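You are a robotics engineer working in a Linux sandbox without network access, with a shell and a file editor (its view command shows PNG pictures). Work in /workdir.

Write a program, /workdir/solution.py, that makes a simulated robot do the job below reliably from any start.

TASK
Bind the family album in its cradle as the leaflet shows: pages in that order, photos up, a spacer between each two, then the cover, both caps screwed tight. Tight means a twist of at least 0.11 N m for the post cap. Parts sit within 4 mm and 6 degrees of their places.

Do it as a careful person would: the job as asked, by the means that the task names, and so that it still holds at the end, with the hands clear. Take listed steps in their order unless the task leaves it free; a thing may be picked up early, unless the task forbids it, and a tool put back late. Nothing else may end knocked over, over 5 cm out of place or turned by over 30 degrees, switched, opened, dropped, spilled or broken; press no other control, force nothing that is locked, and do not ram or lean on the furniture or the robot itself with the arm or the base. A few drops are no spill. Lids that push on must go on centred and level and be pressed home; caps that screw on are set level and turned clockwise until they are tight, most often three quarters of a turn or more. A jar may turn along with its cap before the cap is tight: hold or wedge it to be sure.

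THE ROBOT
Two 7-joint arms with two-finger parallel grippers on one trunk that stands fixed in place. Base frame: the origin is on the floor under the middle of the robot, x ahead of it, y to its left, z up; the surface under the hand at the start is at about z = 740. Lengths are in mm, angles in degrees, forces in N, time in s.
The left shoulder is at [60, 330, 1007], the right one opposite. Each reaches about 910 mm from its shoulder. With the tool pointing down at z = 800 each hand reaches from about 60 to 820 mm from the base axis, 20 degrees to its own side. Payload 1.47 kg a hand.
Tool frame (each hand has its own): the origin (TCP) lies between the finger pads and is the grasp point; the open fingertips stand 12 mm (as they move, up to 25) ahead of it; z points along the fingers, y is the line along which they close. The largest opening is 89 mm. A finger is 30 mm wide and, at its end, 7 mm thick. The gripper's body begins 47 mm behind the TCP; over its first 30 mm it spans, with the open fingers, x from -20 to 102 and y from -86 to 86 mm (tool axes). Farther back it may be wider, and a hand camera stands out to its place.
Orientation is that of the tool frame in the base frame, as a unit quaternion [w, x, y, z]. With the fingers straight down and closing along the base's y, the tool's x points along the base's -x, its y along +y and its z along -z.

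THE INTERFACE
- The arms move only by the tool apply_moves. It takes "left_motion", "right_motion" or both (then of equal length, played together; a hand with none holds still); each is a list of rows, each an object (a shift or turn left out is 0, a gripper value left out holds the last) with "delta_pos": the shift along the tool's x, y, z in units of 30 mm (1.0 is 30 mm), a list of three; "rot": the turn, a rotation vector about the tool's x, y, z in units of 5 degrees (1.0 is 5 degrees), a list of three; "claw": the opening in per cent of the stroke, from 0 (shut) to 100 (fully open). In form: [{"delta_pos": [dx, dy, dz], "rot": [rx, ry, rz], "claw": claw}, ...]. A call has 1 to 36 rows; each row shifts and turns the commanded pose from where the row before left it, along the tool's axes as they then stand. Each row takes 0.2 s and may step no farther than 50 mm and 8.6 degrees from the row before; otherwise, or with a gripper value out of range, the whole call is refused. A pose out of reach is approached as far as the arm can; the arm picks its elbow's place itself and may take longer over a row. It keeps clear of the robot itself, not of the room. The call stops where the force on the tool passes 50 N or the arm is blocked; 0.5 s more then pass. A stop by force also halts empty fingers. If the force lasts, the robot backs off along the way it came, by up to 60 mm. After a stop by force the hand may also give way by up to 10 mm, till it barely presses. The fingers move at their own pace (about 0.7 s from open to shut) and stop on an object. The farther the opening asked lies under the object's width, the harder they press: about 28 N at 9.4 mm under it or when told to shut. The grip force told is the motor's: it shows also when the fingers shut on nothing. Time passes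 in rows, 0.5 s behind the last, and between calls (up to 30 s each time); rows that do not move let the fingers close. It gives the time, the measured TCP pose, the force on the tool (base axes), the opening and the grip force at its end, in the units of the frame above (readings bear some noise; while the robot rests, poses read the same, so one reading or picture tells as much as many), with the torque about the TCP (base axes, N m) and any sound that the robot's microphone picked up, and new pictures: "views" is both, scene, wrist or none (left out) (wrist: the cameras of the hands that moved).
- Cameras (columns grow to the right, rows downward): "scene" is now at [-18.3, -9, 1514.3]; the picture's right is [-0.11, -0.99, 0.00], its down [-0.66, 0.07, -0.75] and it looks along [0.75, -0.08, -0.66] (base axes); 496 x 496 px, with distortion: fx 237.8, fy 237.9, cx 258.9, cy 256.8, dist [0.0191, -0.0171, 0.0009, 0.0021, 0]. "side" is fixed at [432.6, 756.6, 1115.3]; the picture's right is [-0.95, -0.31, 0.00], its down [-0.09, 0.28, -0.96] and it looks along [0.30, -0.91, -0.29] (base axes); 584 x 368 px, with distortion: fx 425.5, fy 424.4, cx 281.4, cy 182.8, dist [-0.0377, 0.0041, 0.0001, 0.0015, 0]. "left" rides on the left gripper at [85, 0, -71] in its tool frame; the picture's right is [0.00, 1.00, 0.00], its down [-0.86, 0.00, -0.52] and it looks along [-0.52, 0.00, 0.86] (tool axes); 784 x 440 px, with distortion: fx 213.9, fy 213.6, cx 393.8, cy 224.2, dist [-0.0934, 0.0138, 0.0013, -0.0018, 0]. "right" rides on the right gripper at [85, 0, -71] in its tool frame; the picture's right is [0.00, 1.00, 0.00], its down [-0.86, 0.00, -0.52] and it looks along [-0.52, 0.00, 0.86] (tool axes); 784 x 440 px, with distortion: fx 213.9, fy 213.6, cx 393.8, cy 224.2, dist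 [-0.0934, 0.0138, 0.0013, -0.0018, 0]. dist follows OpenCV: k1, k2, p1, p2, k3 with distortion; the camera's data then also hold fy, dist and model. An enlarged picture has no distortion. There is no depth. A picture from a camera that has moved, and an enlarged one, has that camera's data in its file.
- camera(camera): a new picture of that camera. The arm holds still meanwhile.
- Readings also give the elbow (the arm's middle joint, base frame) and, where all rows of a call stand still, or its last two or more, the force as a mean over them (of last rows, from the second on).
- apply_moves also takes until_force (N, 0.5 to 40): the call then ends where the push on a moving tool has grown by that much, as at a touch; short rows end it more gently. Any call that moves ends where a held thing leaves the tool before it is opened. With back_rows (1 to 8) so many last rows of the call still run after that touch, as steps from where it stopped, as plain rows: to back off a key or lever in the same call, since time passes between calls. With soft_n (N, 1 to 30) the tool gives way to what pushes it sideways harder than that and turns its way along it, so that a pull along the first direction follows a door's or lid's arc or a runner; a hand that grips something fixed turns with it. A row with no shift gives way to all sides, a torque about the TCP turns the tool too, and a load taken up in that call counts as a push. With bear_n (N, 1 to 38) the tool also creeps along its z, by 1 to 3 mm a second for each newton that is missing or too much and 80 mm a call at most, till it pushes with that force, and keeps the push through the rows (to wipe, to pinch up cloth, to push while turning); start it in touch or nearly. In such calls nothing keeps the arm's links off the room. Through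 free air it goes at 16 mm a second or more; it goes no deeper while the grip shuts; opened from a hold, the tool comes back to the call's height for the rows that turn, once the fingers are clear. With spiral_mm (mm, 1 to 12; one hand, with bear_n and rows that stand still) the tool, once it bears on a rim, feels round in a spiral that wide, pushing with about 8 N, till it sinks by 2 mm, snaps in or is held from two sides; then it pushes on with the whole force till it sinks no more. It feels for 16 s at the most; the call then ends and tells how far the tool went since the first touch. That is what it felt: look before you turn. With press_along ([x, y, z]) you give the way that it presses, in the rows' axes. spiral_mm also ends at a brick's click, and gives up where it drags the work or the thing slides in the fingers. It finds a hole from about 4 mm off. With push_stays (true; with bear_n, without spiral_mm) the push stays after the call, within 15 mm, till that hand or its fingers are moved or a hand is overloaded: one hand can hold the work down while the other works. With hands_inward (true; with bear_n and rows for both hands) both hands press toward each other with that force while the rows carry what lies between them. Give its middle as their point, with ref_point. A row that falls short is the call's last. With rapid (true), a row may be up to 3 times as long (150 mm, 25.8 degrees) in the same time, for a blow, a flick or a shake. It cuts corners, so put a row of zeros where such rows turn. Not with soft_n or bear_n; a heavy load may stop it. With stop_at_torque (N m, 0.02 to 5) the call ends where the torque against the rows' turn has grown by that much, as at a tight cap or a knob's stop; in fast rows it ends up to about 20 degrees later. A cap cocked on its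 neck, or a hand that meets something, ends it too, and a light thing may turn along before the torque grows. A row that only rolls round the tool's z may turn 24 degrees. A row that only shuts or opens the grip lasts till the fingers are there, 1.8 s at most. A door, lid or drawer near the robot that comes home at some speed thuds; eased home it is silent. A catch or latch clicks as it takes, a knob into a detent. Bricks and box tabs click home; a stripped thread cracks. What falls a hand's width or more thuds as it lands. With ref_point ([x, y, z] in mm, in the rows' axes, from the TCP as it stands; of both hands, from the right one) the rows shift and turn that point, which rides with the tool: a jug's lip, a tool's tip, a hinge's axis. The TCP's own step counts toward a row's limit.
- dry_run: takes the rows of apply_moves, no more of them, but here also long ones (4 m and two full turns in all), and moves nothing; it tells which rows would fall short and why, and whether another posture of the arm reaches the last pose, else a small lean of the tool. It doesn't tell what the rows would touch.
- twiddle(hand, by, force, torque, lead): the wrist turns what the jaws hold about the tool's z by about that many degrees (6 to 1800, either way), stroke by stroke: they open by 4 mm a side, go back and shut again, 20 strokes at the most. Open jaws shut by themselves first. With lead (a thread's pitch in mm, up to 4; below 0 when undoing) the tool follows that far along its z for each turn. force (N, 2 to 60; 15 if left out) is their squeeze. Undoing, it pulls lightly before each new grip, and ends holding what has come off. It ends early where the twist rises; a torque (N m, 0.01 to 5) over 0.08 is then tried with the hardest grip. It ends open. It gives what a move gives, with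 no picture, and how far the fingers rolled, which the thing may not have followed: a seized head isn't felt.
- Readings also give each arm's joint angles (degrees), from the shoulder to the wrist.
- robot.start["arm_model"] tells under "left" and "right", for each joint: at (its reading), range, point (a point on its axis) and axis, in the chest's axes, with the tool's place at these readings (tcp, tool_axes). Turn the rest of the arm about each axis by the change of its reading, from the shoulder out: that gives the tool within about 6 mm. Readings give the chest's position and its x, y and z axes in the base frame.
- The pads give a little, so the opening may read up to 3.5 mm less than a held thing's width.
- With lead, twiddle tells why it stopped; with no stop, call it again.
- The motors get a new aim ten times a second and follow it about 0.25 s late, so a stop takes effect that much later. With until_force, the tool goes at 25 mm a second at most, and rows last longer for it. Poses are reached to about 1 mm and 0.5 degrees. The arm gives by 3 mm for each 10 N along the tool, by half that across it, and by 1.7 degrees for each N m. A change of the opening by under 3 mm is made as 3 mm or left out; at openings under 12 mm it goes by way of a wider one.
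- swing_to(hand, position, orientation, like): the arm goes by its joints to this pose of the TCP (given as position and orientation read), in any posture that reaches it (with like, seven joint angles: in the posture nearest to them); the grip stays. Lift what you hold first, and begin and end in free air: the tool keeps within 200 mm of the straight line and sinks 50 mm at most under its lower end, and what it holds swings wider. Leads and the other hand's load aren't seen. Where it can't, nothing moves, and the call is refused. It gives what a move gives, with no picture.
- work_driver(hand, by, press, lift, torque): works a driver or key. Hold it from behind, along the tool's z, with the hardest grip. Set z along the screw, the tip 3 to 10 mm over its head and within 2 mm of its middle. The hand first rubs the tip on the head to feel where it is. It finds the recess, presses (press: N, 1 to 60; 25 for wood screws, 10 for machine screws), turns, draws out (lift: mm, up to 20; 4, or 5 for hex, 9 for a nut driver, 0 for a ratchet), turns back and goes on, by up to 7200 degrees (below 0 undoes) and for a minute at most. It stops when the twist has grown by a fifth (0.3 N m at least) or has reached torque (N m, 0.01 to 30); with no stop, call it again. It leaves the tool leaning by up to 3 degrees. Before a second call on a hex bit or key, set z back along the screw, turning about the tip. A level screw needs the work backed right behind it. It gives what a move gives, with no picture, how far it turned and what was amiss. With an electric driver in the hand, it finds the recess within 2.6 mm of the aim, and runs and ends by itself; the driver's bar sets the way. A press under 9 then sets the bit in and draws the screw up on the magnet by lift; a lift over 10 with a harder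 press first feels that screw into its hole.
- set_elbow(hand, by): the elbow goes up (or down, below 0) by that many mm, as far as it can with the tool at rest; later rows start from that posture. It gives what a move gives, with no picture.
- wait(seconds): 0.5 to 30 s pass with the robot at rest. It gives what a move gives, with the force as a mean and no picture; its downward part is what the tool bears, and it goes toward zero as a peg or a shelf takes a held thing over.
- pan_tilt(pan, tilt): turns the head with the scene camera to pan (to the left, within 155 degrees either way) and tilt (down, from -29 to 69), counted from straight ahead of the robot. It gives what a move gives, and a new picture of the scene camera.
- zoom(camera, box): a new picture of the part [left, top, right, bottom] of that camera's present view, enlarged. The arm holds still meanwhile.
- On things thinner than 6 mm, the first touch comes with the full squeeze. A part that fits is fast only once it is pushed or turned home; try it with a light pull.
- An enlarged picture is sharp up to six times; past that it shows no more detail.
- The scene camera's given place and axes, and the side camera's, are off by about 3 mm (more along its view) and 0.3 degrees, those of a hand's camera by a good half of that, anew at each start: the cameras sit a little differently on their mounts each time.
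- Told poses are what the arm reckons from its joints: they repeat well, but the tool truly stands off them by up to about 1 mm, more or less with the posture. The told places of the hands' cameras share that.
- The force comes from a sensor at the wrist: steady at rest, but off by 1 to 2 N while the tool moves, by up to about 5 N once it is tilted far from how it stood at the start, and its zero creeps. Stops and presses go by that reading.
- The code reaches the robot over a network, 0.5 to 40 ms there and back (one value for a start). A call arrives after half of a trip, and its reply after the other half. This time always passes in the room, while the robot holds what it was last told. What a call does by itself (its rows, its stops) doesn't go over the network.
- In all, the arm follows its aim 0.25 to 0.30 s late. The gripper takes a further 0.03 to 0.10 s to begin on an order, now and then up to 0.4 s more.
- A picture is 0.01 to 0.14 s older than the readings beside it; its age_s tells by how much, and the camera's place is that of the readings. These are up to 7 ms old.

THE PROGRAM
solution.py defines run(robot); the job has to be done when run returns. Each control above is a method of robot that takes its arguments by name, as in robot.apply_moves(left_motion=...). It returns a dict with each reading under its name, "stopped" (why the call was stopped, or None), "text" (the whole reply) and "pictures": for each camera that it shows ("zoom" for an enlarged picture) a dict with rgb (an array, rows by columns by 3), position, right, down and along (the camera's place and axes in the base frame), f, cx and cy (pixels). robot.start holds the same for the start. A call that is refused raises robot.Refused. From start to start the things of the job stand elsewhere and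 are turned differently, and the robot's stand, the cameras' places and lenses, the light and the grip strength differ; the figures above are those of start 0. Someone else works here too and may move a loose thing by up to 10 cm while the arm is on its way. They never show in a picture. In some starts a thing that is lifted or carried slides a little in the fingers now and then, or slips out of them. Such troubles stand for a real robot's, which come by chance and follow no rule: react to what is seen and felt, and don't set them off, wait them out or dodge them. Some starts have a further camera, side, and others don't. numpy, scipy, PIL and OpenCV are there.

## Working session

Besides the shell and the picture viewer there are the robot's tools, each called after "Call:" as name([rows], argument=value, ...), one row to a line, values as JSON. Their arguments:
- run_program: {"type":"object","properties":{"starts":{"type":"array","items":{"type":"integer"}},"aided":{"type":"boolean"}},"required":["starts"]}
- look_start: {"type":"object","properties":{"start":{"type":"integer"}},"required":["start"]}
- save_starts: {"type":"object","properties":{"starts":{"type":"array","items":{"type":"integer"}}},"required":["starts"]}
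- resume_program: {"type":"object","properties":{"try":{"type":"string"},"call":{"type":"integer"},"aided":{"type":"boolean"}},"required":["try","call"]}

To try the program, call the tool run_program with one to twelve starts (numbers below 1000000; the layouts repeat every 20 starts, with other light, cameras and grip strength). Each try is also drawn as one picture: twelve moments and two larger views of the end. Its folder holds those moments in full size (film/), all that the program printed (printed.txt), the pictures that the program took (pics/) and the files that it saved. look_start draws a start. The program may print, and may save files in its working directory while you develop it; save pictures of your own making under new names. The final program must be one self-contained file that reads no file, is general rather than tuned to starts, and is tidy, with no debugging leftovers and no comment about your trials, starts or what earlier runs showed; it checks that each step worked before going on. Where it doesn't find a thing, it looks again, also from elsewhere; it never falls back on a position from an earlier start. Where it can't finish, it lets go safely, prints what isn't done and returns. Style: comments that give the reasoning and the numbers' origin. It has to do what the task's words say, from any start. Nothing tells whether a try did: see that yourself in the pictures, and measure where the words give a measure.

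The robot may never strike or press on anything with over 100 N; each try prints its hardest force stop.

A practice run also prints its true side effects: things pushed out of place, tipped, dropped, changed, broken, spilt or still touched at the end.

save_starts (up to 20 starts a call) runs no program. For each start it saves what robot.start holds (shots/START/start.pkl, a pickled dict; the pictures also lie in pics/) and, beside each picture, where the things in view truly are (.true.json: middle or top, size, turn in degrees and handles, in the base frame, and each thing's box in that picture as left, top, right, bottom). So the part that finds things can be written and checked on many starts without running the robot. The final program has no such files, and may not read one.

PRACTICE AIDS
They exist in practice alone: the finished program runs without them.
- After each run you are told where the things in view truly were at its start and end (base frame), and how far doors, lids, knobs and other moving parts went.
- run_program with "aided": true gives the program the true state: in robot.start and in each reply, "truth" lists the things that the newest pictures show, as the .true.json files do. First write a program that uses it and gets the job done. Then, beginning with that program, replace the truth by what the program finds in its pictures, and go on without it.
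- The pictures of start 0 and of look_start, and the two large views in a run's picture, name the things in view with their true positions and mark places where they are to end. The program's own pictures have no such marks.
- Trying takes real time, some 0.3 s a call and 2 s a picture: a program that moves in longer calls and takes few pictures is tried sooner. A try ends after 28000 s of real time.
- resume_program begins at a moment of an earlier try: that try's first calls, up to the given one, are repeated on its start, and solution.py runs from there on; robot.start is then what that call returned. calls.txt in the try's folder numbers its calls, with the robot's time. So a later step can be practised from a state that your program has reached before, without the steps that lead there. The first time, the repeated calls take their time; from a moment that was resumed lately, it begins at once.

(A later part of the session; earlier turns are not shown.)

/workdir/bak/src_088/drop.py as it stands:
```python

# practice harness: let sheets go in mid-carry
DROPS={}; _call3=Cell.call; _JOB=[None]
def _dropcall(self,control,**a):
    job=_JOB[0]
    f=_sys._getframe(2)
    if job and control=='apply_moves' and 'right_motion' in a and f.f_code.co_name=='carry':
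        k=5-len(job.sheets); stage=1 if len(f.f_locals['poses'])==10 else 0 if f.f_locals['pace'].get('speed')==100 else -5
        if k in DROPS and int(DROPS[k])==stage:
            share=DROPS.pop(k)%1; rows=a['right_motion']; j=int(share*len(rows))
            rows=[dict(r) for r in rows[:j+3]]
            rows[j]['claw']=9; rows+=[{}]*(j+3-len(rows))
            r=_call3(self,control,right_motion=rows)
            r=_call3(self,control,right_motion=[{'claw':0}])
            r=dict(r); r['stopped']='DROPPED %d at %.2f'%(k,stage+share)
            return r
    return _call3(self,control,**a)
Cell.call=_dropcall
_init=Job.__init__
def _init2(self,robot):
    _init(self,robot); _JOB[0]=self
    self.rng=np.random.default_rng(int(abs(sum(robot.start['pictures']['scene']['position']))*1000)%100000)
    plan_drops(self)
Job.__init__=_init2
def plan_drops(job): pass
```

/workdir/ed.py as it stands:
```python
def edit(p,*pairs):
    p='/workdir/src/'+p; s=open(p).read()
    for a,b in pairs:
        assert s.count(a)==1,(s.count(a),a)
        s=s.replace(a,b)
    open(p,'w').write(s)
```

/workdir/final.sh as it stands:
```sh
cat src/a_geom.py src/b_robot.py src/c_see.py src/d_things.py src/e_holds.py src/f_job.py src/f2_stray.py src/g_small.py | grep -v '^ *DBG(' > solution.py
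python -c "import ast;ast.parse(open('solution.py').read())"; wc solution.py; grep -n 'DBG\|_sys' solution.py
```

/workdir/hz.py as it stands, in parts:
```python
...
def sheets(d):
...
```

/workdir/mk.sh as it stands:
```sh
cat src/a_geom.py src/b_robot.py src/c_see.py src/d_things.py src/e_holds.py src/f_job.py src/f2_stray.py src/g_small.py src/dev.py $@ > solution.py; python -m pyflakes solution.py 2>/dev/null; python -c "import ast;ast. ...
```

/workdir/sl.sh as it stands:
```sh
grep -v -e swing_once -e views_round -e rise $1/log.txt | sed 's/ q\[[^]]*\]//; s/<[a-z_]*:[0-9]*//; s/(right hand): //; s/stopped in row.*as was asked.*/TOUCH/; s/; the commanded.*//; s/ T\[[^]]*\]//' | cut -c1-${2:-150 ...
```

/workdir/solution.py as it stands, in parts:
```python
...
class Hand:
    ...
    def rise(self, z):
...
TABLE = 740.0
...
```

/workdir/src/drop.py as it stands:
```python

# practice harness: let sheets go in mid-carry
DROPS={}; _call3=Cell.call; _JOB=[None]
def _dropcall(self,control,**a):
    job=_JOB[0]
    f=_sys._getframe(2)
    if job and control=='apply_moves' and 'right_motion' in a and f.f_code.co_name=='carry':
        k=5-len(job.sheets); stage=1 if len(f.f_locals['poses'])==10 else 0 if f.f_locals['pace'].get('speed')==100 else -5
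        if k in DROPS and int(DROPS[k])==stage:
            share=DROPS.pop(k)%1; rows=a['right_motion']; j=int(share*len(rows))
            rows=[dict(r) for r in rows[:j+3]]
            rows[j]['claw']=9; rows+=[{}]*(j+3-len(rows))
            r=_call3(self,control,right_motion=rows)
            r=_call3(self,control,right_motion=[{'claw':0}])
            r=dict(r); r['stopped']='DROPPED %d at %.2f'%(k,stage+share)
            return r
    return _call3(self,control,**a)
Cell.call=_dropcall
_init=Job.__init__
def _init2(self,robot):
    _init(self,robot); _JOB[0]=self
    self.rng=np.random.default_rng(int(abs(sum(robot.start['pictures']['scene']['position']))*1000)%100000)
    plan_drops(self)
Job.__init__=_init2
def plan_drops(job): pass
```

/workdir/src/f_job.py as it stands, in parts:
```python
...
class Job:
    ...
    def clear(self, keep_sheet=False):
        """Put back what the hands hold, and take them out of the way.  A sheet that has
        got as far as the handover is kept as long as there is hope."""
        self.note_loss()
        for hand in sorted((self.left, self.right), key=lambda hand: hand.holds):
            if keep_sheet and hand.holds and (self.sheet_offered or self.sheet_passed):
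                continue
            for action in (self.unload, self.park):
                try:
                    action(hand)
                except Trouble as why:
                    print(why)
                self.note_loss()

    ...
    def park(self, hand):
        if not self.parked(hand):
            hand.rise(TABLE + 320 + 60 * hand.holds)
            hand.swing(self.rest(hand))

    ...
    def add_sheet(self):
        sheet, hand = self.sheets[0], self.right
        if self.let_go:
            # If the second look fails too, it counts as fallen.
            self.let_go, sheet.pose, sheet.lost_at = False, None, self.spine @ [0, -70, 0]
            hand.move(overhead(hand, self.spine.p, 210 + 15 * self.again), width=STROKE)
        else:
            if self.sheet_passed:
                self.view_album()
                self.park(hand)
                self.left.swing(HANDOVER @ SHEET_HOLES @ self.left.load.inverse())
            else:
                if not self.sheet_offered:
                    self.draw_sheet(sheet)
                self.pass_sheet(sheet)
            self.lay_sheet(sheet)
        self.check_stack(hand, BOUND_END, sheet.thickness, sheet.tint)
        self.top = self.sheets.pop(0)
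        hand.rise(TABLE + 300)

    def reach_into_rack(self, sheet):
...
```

Call:
run_program(starts=[432,433,434,435,436,437,438,439,440,441])

```text
start 432: the program ran to its end; ended at 882 s after 579 calls; force stops 0; side effects: none; picture: runs/092_start432/film.png
truly, at the start (base frame, mm): album page middle [510.0, -208.0, 840.0], turned -20.0 degrees; spacer strip middle [571.0, 371.0, 756.0], turned -106.0 degrees; album page middle [589.0, -237.0, 840.0], turned -20.0 degrees; spacer strip middle [556.0, 318.0, 756.0], turned -106.0 degrees; album page middle [471.0, -193.0, 840.0], turned -20.0 degrees; spacer strip middle [541.0, 265.0, 756.0], turned -106.0 degrees; album page middle [551.0, -223.0, 840.0], turned -20.0 degrees; album cover middle [622.0, -249.0, 840.0], turned 159.0 degrees; post cap middle [461.0, 358.0, 750.0], turned 148.0 degrees; post cap middle [460.0, 308.0, 750.0], turned 74.0 degrees; album back middle [560.0, 70.0, 800.0], turned -90.0 degrees; binding cradle middle [560.0, 70.0, 765.0], turned -90.0 degrees; binding tray middle [535.0, 324.0, 747.0], turned -106.0 degrees
truly, at the end (base frame, mm): album page middle [559.0, 70.0, 790.0], turned -91.0 degrees; spacer strip middle [562.0, 149.0, 796.0], turned -91.0 degrees; album page middle [559.0, 71.0, 795.0], turned -91.0 degrees; spacer strip middle [560.0, 149.0, 801.0], turned -91.0 degrees; album page middle [559.0, 71.0, 800.0], turned -91.0 degrees; spacer strip middle [562.0, 149.0, 791.0], turned -91.0 degrees; album page middle [559.0, 71.0, 804.0], turned -91.0 degrees; album cover middle [560.0, 71.0, 806.0], turned -91.0 degrees; post cap middle [521.0, 149.0, 813.0], turned -123.0 degrees; post cap middle [601.0, 148.0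, 813.0], turned 49.0 degrees; binding tray middle [535.0, 324.0, 747.0], turned -106.0 degrees
the near cap: it is not in the left hand
The album is bound.

start 433: the program ran to its end; ended at 794 s after 493 calls; force stops 0; side effects: none; picture: runs/092_start433/film.png
truly, at the start (base frame, mm): album page middle [627.0, -202.0, 840.0], turned 3.0 degrees; spacer strip middle [784.0, 367.0, 756.0], turned -114.0 degrees; album page middle [711.0, -198.0, 840.0], turned 3.0 degrees; spacer strip middle [762.0, 316.0, 756.0], turned -114.0 degrees; album page middle [585.0, -204.0, 840.0], turned 3.0 degrees; spacer strip middle [740.0, 266.0, 756.0], turned -114.0 degrees; album page middle [670.0, -200.0, 840.0], turned 3.0 degrees; album cover middle [746.0, -196.0, 840.0], turned -178.0 degrees; post cap middle [693.0, 385.0, 750.0], turned 66.0 degrees; post cap middle [665.0, 321.0, 750.0], turned 66.0 degrees
truly, at the end (base frame, mm): album page middle [710.0, 70.0, 790.0], turned -91.0 degrees; spacer strip middle [712.0, 149.0, 796.0], turned -91.0 degrees; album page middle [709.0, 70.0, 795.0], turned -91.0 degrees; spacer strip middle [712.0, 149.0, 801.0], turned -91.0 degrees; album page middle [710.0, 71.0, 800.0], turned -91.0 degrees; spacer strip middle [712.0, 148.0, 791.0], turned -91.0 degrees; album page middle [710.0, 71.0, 804.0], turned -91.0 degrees; album cover middle [711.0, 71.0, 806.0], turned -91.0 degrees; post cap middle [671.0, 149.0, 813.0], turned 58.0 degrees; post cap middle [751.0, 148.0, 813.0], turned 51.0 degrees
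The album is bound.

start 434: the program ran to its end; ended at 784 s after 503 calls; force stops 0; side effects: none; picture: runs/092_start434/film.png
truly, at the start (base frame, mm): album page middle [548.0, -226.0, 840.0], turned 0.0 degrees; spacer strip middle [625.0, 385.0, 756.0], turned -97.0 degrees; album page middle [632.0, -226.0, 840.0], turned 0.0 degrees; spacer strip middle [618.0, 330.0, 756.0], turned -97.0 degrees; album page middle [506.0, -226.0, 840.0], turned 0.0 degrees; spacer strip middle [612.0, 275.0, 756.0], turned -97.0 degrees; album page middle [591.0, -226.0, 840.0], turned 0.0 degrees; album cover middle [667.0, -226.0, 840.0], turned 179.0 degrees; post cap middle [533.0, 375.0, 750.0], turned 83.0 degrees; post cap middle [525.0, 306.0, 750.0], turned 83.0 degrees; page rack middle [584.0, -226.0, 758.0], turned -90.0 degrees; album back middle [610.0, 70.0, 800.0], turned -90.0 degrees; binding cradle middle [610.0, 70.0, 765.0], turned -90.0 degrees
truly, at the end (base frame, mm): album page middle [609.0, 71.0, 790.0], turned -90.0 degrees; spacer strip middle [610.0, 151.0, 801.0], turned -90.0 degrees; album page middle [609.0, 72.0, 795.0], turned -90.0 degrees; spacer strip middle [610.0, 151.0, 796.0], turned -90.0 degrees; album page middle [609.0, 73.0, 800.0], turned -90.0 degrees; spacer strip middle [610.0, 151.0, 791.0], turned -90.0 degrees; album page middle [609.0, 73.0, 804.0], turned -90.0 degrees; album cover middle [610.0, 73.0, 806.0], turned -90.0 degrees; post cap middle [569.0, 150.0, 813.0], turned 11.0 degrees; post cap middle [649.0, 150.0, 813.0], turned 29.0 degrees
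the near cap: it is not where it was
The album is bound.

start 435: the program ran to its end; ended at 757 s after 480 calls; force stops 0; side effects: none; picture: runs/092_start435/film.png
truly, at the start (base frame, mm): album page middle [485.0, -277.0, 840.0], turned 0.0 degrees; spacer strip middle [629.0, 318.0, 756.0], turned -98.0 degrees; album page middle [569.0, -277.0, 840.0], turned 0.0 degrees; spacer strip middle [622.0, 264.0, 756.0], turned -98.0 degrees; album page middle [443.0, -277.0, 840.0], turned 0.0 degrees; spacer strip middle [614.0, 209.0, 756.0], turned -98.0 degrees; album page middle [528.0, -277.0, 840.0], turned 0.0 degrees; album cover middle [604.0, -277.0, 840.0], turned 179.0 degrees; post cap middle [537.0, 311.0, 750.0], turned 82.0 degrees; post cap middle [528.0, 241.0, 750.0], turned 82.0 degrees; page rack middle [521.0, -277.0, 758.0], turned -90.0 degrees; album back middle [560.0, 20.0, 800.0], turned -90.0 degrees; binding cradle middle [560.0, 20.0, 765.0], turned -90.0 degrees
truly, at the end (base frame, mm): album page middle [559.0, 21.0, 790.0], turned -91.0 degrees; spacer strip middle [561.0, 100.0, 801.0], turned -91.0 degrees; album page middle [559.0, 21.0, 795.0], turned -91.0 degrees; spacer strip middle [561.0, 100.0, 796.0], turned -91.0 degrees; album page middle [560.0, 22.0, 800.0], turned -91.0 degrees; spacer strip middle [561.0, 99.0, 791.0], turned -91.0 degrees; album page middle [560.0, 22.0, 804.0], turned -91.0 degrees; album cover middle [561.0, 22.0, 806.0], turned -91.0 degrees; post cap middle [601.0, 99.0, 813.0], turned 22.0 degrees; post cap middle [521.0, 99.0, 813.0], turned 7.0 degrees; page rack middle [521.0, -277.0, 758.0], turned -90.0 degrees
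The album is bound.

start 436: the program ran to its end; ended at 776 s after 491 calls; force stops 0; side effects: none; picture: runs/092_start436/film.png
truly, at the start (base frame, mm): album page middle [475.0, -338.0, 840.0], turned 22.0 degrees; spacer strip middle [577.0, 278.0, 756.0], turned -103.0 degrees; album page middle [553.0, -306.0, 840.0], turned 22.0 degrees; spacer strip middle [565.0, 225.0, 756.0], turned -103.0 degrees; album page middle [436.0, -354.0, 840.0], turned 22.0 degrees; spacer strip middle [552.0, 171.0, 756.0], turned -103.0 degrees; album page middle [515.0, -321.0, 840.0], turned 22.0 degrees; album cover middle [586.0, -292.0, 840.0], turned -158.0 degrees; post cap middle [485.0, 279.0, 750.0], turned 77.0 degrees; post cap middle [459.0, 227.0, 750.0], turned 143.0 degrees; album back middle [560.0, -30.0, 800.0], turned -90.0 degrees; page rack middle [508.0, -324.0, 758.0], turned -68.0 degrees; binding cradle middle [560.0, -30.0, 765.0], turned -90.0 degrees; checked napkin middle [709.0, -633.0, 760.0], its own corners [[637.0, -584.0, 741.0], [678.0, -693.0, 741.0], [677.0, -669.0, 778.0], [765.0, -512.0, 743.0]], 22% lying open; binding tray middle [543.0, 230.0, 747.0], turned -103.0 degrees
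truly, at the end (base frame, mm): album page middle [559.0, -28.0, 790.0], turned -90.0 degrees; spacer strip middle [560.0, 50.0, 791.0], turned -90.0 degrees; album page middle [559.0, -28.0, 795.0], turned -90.0 degrees; spacer strip middle [560.0, 51.0, 801.0], turned -90.0 degrees; album page middle [558.0, -28.0, 800.0], turned -91.0 degrees; spacer strip middle [560.0, 51.0, 796.0], turned -90.0 degrees; album page middle [558.0, -28.0, 804.0], turned -90.0 degrees; album cover middle [559.0, -28.0, 806.0], turned -90.0 degrees; post cap middle [600.0, 50.0, 813.0], turned 34.0 degrees; post cap middle [520.0, 50.0, 813.0], turned 98.0 degrees; page rack middle [508.0, -324.0, 758.0], turned -68.0 degrees
The album is bound.

start 437: the program ran to its end; ended at 766 s after 482 calls; force stops 0; side effects: none; picture: runs/092_start437/film.png
truly, at the start (base frame, mm): album page middle [578.0, -229.0, 840.0], turned 18.0 degrees; spacer strip middle [677.0, 380.0, 756.0], turned -92.0 degrees; album page middle [658.0, -204.0, 840.0], turned 18.0 degrees; spacer strip middle [675.0, 325.0, 756.0], turned -92.0 degrees; album page middle [538.0, -242.0, 840.0], turned 18.0 degrees; spacer strip middle [673.0, 271.0, 756.0], turned -92.0 degrees; album page middle [620.0, -216.0, 840.0], turned 18.0 degrees; album cover middle [692.0, -193.0, 840.0], turned -163.0 degrees; post cap middle [586.0, 364.0, 750.0], turned 88.0 degrees; post cap middle [584.0, 294.0, 750.0], turned 88.0 degrees; album back middle [660.0, 70.0, 800.0], turned -90.0 degrees; binding cradle middle [660.0, 70.0, 765.0], turned -90.0 degrees; binding tray middle [653.0, 326.0, 747.0], turned -92.0 degrees; page rack middle [613.0, -218.0, 758.0], turned -72.0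 degrees
truly, at the end (base frame, mm): album page middle [659.0, 72.0, 790.0], turned -90.0 degrees; spacer strip middle [660.0, 151.0, 791.0], turned -90.0 degrees; album page middle [660.0, 72.0, 795.0], turned -89.0 degrees; spacer strip middle [660.0, 151.0, 801.0], turned -90.0 degrees; album page middle [659.0, 73.0, 800.0], turned -90.0 degrees; spacer strip middle [660.0, 151.0, 796.0], turned -90.0 degrees; album page middle [659.0, 73.0, 804.0], turned -90.0 degrees; album cover middle [660.0, 73.0, 806.0], turned -90.0 degrees; post cap middle [699.0, 150.0, 813.0], turned 35.0 degrees; post cap middle [619.0, 150.0, 813.0], turned 27.0 degrees
truly, parts that move: brown carton back bottom flap turns from 90 (shut) to 0 (open) degrees: 0 at the start, 0 to 0 on the way, 0 at the end
The album is bound.

start 438: the program ran to its end; ended at 765 s after 479 calls; force stops 0; side effects: none; picture: runs/092_start438/film.png
truly, at the start (base frame, mm): album page middle [510.0, -227.0, 840.0], turned 0.0 degrees; spacer strip middle [565.0, 381.0, 756.0], turned -92.0 degrees; album page middle [594.0, -227.0, 840.0], turned 0.0 degrees; spacer strip middle [563.0, 326.0, 756.0], turned -92.0 degrees; album page middle [468.0, -227.0, 840.0], turned 0.0 degrees; spacer strip middle [561.0, 271.0, 756.0], turned -92.0 degrees; album page middle [553.0, -227.0, 840.0], turned 0.0 degrees; album cover middle [629.0, -228.0, 840.0], turned 179.0 degrees; post cap middle [474.0, 364.0, 750.0], turned 88.0 degrees; post cap middle [472.0, 294.0, 750.0], turned 88.0 degrees; page rack middle [546.0, -227.0, 758.0], turned -90.0 degrees; album back middle [560.0, 70.0, 800.0], turned -90.0 degrees; binding cradle middle [560.0, 70.0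, 765.0], turned -90.0 degrees
truly, at the end (base frame, mm): album page middle [559.0, 70.0, 790.0], turned -91.0 degrees; spacer strip middle [560.0, 150.0, 801.0], turned -91.0 degrees; album page middle [560.0, 72.0, 795.0], turned -91.0 degrees; spacer strip middle [560.0, 150.0, 796.0], turned -91.0 degrees; album page middle [560.0, 72.0, 800.0], turned -91.0 degrees; spacer strip middle [561.0, 150.0, 791.0], turned -91.0 degrees; album page middle [560.0, 72.0, 804.0], turned -91.0 degrees; album cover middle [560.0, 72.0, 806.0], turned -91.0 degrees; post cap middle [520.0, 149.0, 813.0], turned 12.0 degrees; post cap middle [600.0, 148.0, 813.0], turned 21.0 degrees; binding tray middle [541.0, 327.0, 747.0], turned -92.0 degrees
The album is bound.

start 439: the program ran to its end; ended at 757 s after 490 calls; force stops 0; side effects: none; picture: runs/092_start439/film.png
truly, at the start (base frame, mm): album page middle [561.0, -337.0, 840.0], turned 10.0 degrees; spacer strip middle [647.0, 280.0, 756.0], turned -96.0 degrees; album page middle [644.0, -323.0, 840.0], turned 10.0 degrees; spacer strip middle [641.0, 226.0, 756.0], turned -96.0 degrees; album page middle [520.0, -345.0, 840.0], turned 10.0 degrees; spacer strip middle [635.0, 171.0, 756.0], turned -96.0 degrees; album page middle [604.0, -330.0, 840.0], turned 10.0 degrees; album cover middle [679.0, -317.0, 840.0], turned -171.0 degrees; post cap middle [556.0, 270.0, 750.0], turned 84.0 degrees; post cap middle [548.0, 201.0, 750.0], turned 84.0 degrees; page rack middle [597.0, -331.0, 758.0], turned -80.0 degrees; album back middle [610.0, -30.0, 800.0], turned -90.0 degrees; binding cradle middle [610.0, -30.0, 765.0], turned -90.0 degrees
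truly, at the end (base frame, mm): album page middle [609.0, -30.0, 790.0], turned -91.0 degrees; spacer strip middle [612.0, 49.0, 801.0], turned -91.0 degrees; album page middle [610.0, -30.0, 795.0], turned -90.0 degrees; spacer strip middle [611.0, 49.0, 791.0], turned -90.0 degrees; album page middle [610.0, -30.0, 800.0], turned -90.0 degrees; spacer strip middle [612.0, 49.0, 796.0], turned -91.0 degrees; album page middle [609.0, -29.0, 804.0], turned -91.0 degrees; album cover middle [612.0, -29.0, 806.0], turned -90.0 degrees; post cap middle [571.0, 49.0, 813.0], turned 23.0 degrees; post cap middle [651.0, 48.0, 813.0], turned 32.0 degrees
The album is bound.

start 440: the program ran to its end; ended at 787 s after 496 calls; force stops 0; side effects: none; picture: runs/092_start440/film.png
truly, at the start (base frame, mm): album page middle [642.0, -302.0, 840.0], turned -7.0 degrees; spacer strip middle [722.0, 285.0, 756.0], turned -90.0 degrees; album page middle [725.0, -312.0, 840.0], turned -7.0 degrees; spacer strip middle [722.0, 230.0, 756.0], turned -90.0 degrees; album page middle [600.0, -298.0, 840.0], turned -7.0 degrees; spacer strip middle [722.0, 175.0, 756.0], turned -90.0 degrees; album page middle [685.0, -307.0, 840.0], turned -7.0 degrees; album cover middle [761.0, -316.0, 840.0], turned 173.0 degrees; post cap middle [621.0, 265.0, 750.0], turned 124.0 degrees; post cap middle [632.0, 195.0, 750.0], turned 90.0 degrees
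truly, at the end (base frame, mm): album page middle [709.0, -30.0, 790.0], turned -91.0 degrees; spacer strip middle [711.0, 49.0, 801.0], turned -90.0 degrees; album page middle [710.0, -30.0, 795.0], turned -90.0 degrees; spacer strip middle [710.0, 49.0, 791.0], turned -90.0 degrees; album page middle [710.0, -29.0, 800.0], turned -90.0 degrees; spacer strip middle [710.0, 49.0, 796.0], turned -90.0 degrees; album page middle [710.0, -29.0, 804.0], turned -90.0 degrees; album cover middle [710.0, -29.0, 806.0], turned -90.0 degrees; post cap middle [670.0, 49.0, 813.0], turned 64.0 degrees; post cap middle [750.0, 48.0, 813.0], turned 40.0 degrees
The album is bound.

start 441: the program ran to its end; ended at 763 s after 490 calls; force stops 1, the hardest at 50 N; side effects: none; picture: runs/092_start441/film.png
truly, at the start (base frame, mm): album page middle [492.0, -317.0, 840.0], turned -5.0 degrees; spacer strip middle [559.0, 284.0, 756.0], turned -94.0 degrees; album page middle [576.0, -324.0, 840.0], turned -5.0 degrees; spacer strip middle [555.0, 229.0, 756.0], turned -94.0 degrees; album page middle [451.0, -313.0, 840.0], turned -5.0 degrees; spacer strip middle [551.0, 174.0, 756.0], turned -94.0 degrees; album page middle [536.0, -321.0, 840.0], turned -5.0 degrees; album cover middle [612.0, -327.0, 840.0], turned 174.0 degrees; post cap middle [468.0, 271.0, 750.0], turned 86.0 degrees; post cap middle [463.0, 201.0, 750.0], turned 86.0 degrees; album back middle [560.0, -30.0, 800.0], turned -90.0 degrees; binding cradle middle [560.0, -30.0, 765.0], turned -90.0 degrees; page rack middle [529.0, -320.0, 758.0], turned -95.0 degrees; binding tray middle [533.0, 231.0, 747.0], turned -94.0 degrees
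truly, at the end (base frame, mm): album page middle [559.0, -28.0, 790.0], turned -91.0 degrees; spacer strip middle [560.0, 51.0, 796.0], turned -90.0 degrees; album page middle [559.0, -28.0, 795.0], turned -90.0 degrees; spacer strip middle [561.0, 51.0, 801.0], turned -90.0 degrees; album page middle [559.0, -27.0, 800.0], turned -90.0 degrees; spacer strip middle [561.0, 51.0, 791.0], turned -90.0 degrees; album page middle [559.0, -27.0, 804.0], turned -90.0 degrees; album cover middle [559.0, -27.0, 806.0], turned -90.0 degrees; post cap middle [520.0, 50.0, 813.0], turned 37.0 degrees; post cap middle [600.0, 50.0, 813.0], turned 51.0 degrees; page rack middle [529.0, -320.0, 758.0], turned -95.0 degrees
the cover: the left hand did not get to [ 330.  480. 1100.]: stopped (right hand): the force on the tool passed its limit at 50 N (the readings are from after the stop); the commanded pose is now the measured one
The album is bound.
```

```bash
cd /workdir && sh final.sh; cp solution.py bak/solution_092_clean.py; rm -rf bak/src_092; cp -r src bak/src_092; grep -n -B14 -A8 'passed its limit' runs/092_start441/log.txt | cut -c1-250 | head -60
```

```text
 1796 11065 88517 solution.py
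282-   #54 locate: see_holes 0.81 0.96 p[561.4   41.41 833.37] r[-9.2  0.   0.5] moved p[ 0.38 -0.02  1.06] r[ 0.  -0.  -0.1]
283-   #54 see_holes: 1.00 p[ 0.35 -0.01  1.17] r[ 0.  -0.  -0.1]
284-249 t346 l _dropcall:1868<line_up:1208 p[508.4, -76.5, 838.2] q[78, 40, -20, 123, -125, 71, -88] F[0.0, 6.3, 2.3] T[0.04, 0.33, -0.94] w1.9 g17   
285-   #55 locate: see_holes 0.68 0.96 p[561.35  40.76 821.02] r[-9.2 -0.   0.6] moved p[-0.03  0.1  -0.05] r[-0.   0.   0.1]
286-   #55 see_holes: 1.00 p[-0.03  0.11  0.14] r[-0.   0.   0.1]
287-   #55 line_up: 0.19
288-251 t348 l _dropcall:1868<thread:1225 p[508.7, -76.5, 825.4] q[78, 42, -19, 122, -125, 72, -87] F[0.1, 6.2, 2.4] T[0.13, 0.29, -0.93] w1.9 g17   
289-   #55 thread: [ 0.09 -0.04  0.01]
290-252 t349 l _dropcall:1868<lay_sheet:1245 p[508.6, -76.4, 825.1] q[78, 42, -19, 122, -125, 72, -87] F[0.0, 6.4, 1.9] T[0.05, 0.28, -0.95] w5.9 g0   
291-253 t350 l _dropcall:1868<lay_sheet:1248 p[509.3, -152.3, 829.7] q[77, 48, -16, 108, -119, 68, -98] F[-0.1, 6.2, 2.0] T[0.05, 0.26, -0.92] w5.9 g0   
292-254 t352 l _dropcall:1868<lay_sheet:1249 p[440.5, -78.3, 947.7] q[84, 16, -18, 136, -120, 72, -105] F[0.1, 6.2, 1.7] T[0.04, 0.22, -0.92] w5.9 g0   
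293-   #56 locate: check_stack 0.64 1.00 p[560.45  40.31 806.36] r[-0.   0.9  0.8] moved p[-0.71 -0.51  1.36] r[0.  0.9 0.1]
294-256 t354 r _dropcall:1868<rise:293 p[530.6, 14.5, 1039.3] q[15, 0, 22, 118, 0, 32, 0] F[0.3, 0.5, 0.1] T[-0.08, 0.07, 0.0] w88.7 g0   
295-257 t356 l _dropcall:1868<rise:293 p[441.0, -78.7, 1060.5] q[83, 0, -18, 136, -118, 67, -122] F[0.0, 6.9, 2.0] T[0.04, 0.26, -1.03] w5.9 g0   
296:258 t359 l _dropcall:1868<swing_once:210 p[453.2, 106.0, 1020.9] q[16, -18, 31, 137, -53, 53, -31] F[5.1, 8.2, -4.1] T[-0.48, 0.1, -0.53] w5.9 g0 like[-29, -32, 0, 125, 0, 88, -29] stopped (right hand): the force on the tool passed its limit at 5
297:   #56 attempt: TROUBLE the cover the left hand did not get to [ 330.  480. 1100.]: stopped (right hand): the force on the tool passed its limit at 50 N (the readings are from after the stop); the commanded pose is now the measured one
298-259 t360 l _dropcall:1868<unload:888 p[450.9, 104.9, 1020.6] q[16, -18, 31, 137, -53, 53, -31] F[1.4, 3.4, 0.2] T[-0.35, 0.13, -0.3] w13.9 g0   
299-260 t362 l _dropcall:1868<unload:889 p[399.0, 73.8, 1067.9] q[22, -24, 34, 134, -44, 62, -36] F[1.1, 4.3, 0.6] T[-0.43, 0.15, -0.42] w13.9 g0   
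300-261 t363 l _dropcall:1868<arrive:260 p[403.6, 82.5, 1063.9] q[21, -24, 33, 134, -44, 62, -36] F[1.6, 3.7, -0.1] T[-0.36, 0.12, -0.32] w13.9 g0   
301-262 t364 l _dropcall:1868<rise:293 p[403.4, 82.3, 1064.1] q[21, -24, 33, 134, -44, 62, -36] F[1.2, 3.6, -0.1] T[-0.35, 0.09, -0.33] w13.9 g0   
302-263 t366 l _dropcall:1868<swing_once:210 p[330.4, 479.5, 1099.5] q[-30, -32, 1, 125, 0, 88, -29] F[-0.3, 0.0, 0.0] T[0.03, -0.05, 0.02] w13.9 g0 like[-29, -32, 0, 125, 0, 88, -29]  
303-264 t368 r _dropcall:1868<unload:888 p[532.6, 17.1, 1043.1] q[15, 0, 22, 117, 0, 31, 0] F[0.2, 0.4, 0.0] T[-0.07, 0.03, 0.0] w88.7 g0   
304-265 t369 r _dropcall:1868<unload:889 p[502.6, -5.0, 1103.7] q[15, -10, 20, 117, 6, 41, -4] F[0.5, 0.2, 0.0] T[-0.04, 0.07, 0.03] w88.7 g0   
305-266 t370 r _dropcall:1868<rise:293 p[502.8, -4.9, 1103.3] q[15, -10, 20, 117, 6, 41, -4] F[0.3, 0.4, 0.1] T[-0.07, 0.05, 0.01] w88.7 g0   
```

```bash
cd /workdir && for s in 091_start422 091_start428 092_start432 092_start434; do echo == $s; grep -B7 -A1 TROUBLE runs/$s/log.txt | sed 's/ q\[[^]]*\]//' | cut -c1-190; done
```

```text
== 091_start422
   #64 find_upright_cap: 0.87 0.53 0.02 p[432.16 314.23 756.  ] r[0. 0. 0.] p[429.86 313.23 756.  ] r[ 0.  0. 15.]
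311 t425 l take_cap:1707<add_cap:1773 p[430.4, 314.6, 812.1] F[0.2, -0.5, 0.2] T[0.06, 0.02, 0.01] w32.4 g0   
   #65 locate: see_cap_face 0.86 0.81 p[433.38 313.03 756.  ] r[0. 0. 0.] moved p[ 1.22 -1.19  0.  ] r[0. 0. 0.]
313 t426 l pick:1521<take_cap:1710 p[441.5, 313.2, 786.4] F[0.5, -0.2, 0.4] T[0.0, 0.05, 0.0] w32.4 g0   
314 t428 l pick:1522<take_cap:1710 p[440.9, 313.2, 780.4] F[-0.2, -0.3, 1.8] T[0.01, 0.04, 0.0] w32.4 g0  stopped in row 1 (left hand): the force on the tool changed by as much as was asked;
315 t428 l pick:1523<take_cap:1710 p[440.8, 313.1, 780.8] F[0.4, -0.4, 0.0] T[0.04, 0.04, 0.01] w32.4 g0   
   #65 pick: -0.77
   #65 attempt: TROUBLE the far cap the fingers met something beside it
316 t429 l unload:888<clear:878 p[440.8, 313.2, 780.8] F[0.4, -0.2, 0.2] T[0.01, 0.05, 0.0] w40.4 g0   
== 091_start428
   #76 find_upright_cap: 0.78 0.50 0.02 p[618.9  322.81 756.  ] r[0. 0. 0.] p[621.2  323.81 756.  ] r[ 0.  0. 25.]
405 t634 l take_cap:1707<add_cap:1773 p[616.5, 322.8, 812.0] F[0.9, 0.5, -0.5] T[-0.09, 0.17, 0.0] w31.6 g0   
   #77 locate: see_cap_face 0.87 0.97 p[618.6  323.43 756.  ] r[0. 0. 0.] moved p[-0.3   0.62  0.  ] r[0. 0. 0.]
407 t635 l pick:1521<take_cap:1710 p[625.9, 322.3, 786.8] F[1.1, 0.7, -0.5] T[-0.12, 0.16, 0.0] w31.6 g0   
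408 t636 l pick:1522<take_cap:1710 p[626.0, 322.1, 771.9] F[1.1, 0.5, -0.4] T[-0.1, 0.19, 0.0] w31.6 g0   
   #77 pick: 8.10
409 t637 l pick:1528<take_cap:1710 p[625.9, 322.1, 771.8] F[1.0, 0.5, -0.4] T[-0.1, 0.17, 0.0] w0.0 g18   
   #77 attempt: TROUBLE the near cap it is not in the left hand
410 t638 l unload:888<clear:878 p[625.9, 322.1, 771.8] F[1.0, 0.6, -0.4] T[-0.11, 0.18, 0.0] w8.0 g0   
== 092_start432
   #81 locate: see_cap_face 0.85 0.94 p[462.47 357.42 756.  ] r[0. 0. 0.] moved p[-0.82 -0.39  0.  ] r[0. 0. 0.]
419 t617 l _dropcall:1868<pick:1521 p[468.9, 354.4, 786.3] F[-0.5, 0.9, -0.2] T[-0.14, -0.09, 0.01] w31.6 g0   
420 t618 l _dropcall:1868<pick:1522 p[469.0, 354.6, 771.6] F[-0.6, 0.5, 0.1] T[-0.08, -0.1, 0.02] w31.6 g0   
   #81 pick: 8.42
421 t620 l _dropcall:1868<pick:1528 p[469.1, 354.6, 771.8] F[-0.4, 0.8, 0.6] T[-0.1, -0.09, 0.01] w19.2 g22   
422 t621 l _dropcall:1868<carry:273 p[468.8, 354.5, 796.8] F[-0.5, 0.3, -0.2] T[-0.04, -0.09, 0.01] w19.2 g22   
423 t622 l _dropcall:1868<rise:293 p[468.3, 354.7, 875.5] F[-0.5, 0.6, 0.2] T[-0.09, -0.07, 0.01] w10.0 g3   {'heard': 'thud'}
   #81 attempt: TROUBLE the near cap it is not in the left hand
424 t622 l _dropcall:1868<rise:293 p[468.7, 354.7, 875.6] F[-0.6, 0.6, 0.1] T[-0.09, -0.09, 0.01] w0.0 g18  stopped in row 1 (left hand): the held thing left the tool; the commanded pose is 
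== 092_start434
   #71 see_caps: 0.14 0.50 [506.4  503.37 751.  ]
   #71 see_caps: 0.14 0.69 [556.1 446.1 751. ]
   #71 locate: find_parts 0.74 0.81 p[597.59 331.75 755.  ] r[ 0.   0.  -7.1] moved p[-0.28 -0.2   0.  ] r[0.  0.  0.3]
392 t593 l _dropcall:1868<find_upright_cap:1647 p[496.3, 369.3, 851.6] F[0.7, -0.4, -0.6] T[0.05, 0.05, 0.04] w88.5 g0   
   #72 find_upright_cap: 0.81 0.46 0.02 p[532.78 374.51 756.  ] r[0. 0. 0.] p[532.78 371.51 756.  ] r[ 0.  0. 85.]
394 t596 l _dropcall:1868<take_cap:1707 p[529.3, 373.9, 811.6] F[-0.3, -0.3, -0.1] T[0.05, -0.05, 0.01] w31.6 g0   
   #73 locate: see_cap_face 0.07 0.41 p[523.45 379.74 756.  ] r[0. 0. 0.] moved p[-9.33  5.23  0.  ] r[0. 0. 0.]
   #73 attempt: TROUBLE the near cap it is not where it was
396 t597 l _dropcall:1868<unload:888 p[529.3, 373.9, 811.6] F[-0.1, -0.6, 0.0] T[0.1, -0.01, 0.01] w39.8 g0   
```

```bash
cd /workdir && grep -l 'passed its limit' runs/0[3-9]*/log.txt | tr '\n' ' '; python - <<'E'
from ed import edit
edit('f_job.py',("""        self.top = self.sheets.pop(0)
        hand.rise(TABLE + 300)
""","""        self.top = self.sheets.pop(0)
        self.park(hand)   # it hangs in the left hand's way out
"""),("sorted((self.left, self.right), key=lambda hand: hand.holds)","sorted((self.right, self.left), key=lambda hand: hand.holds)"))
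E
cat > src/x15.py <<'E'
def plan_drops(job):
    r=job.rng; k=int(r.integers(5)); DROPS[k]=float(r.choice([r.uniform(0.5,0.99),r.uniform(1.0,1.35),r.uniform(1.0,1.9)]))
    print('plan',DROPS)
E
sh mk.sh src/drop.py src/x15.py; tail -4 solution.py
```

```text
runs/038_start201/log.txt runs/061_start328/log.txt runs/092_start441/log.txt def plan_drops(job): pass
def plan_drops(job):
    r=job.rng; k=int(r.integers(5)); DROPS[k]=float(r.choice([r.uniform(0.5,0.99),r.uniform(1.0,1.35),r.uniform(1.0,1.9)]))
    print('plan',DROPS)
```

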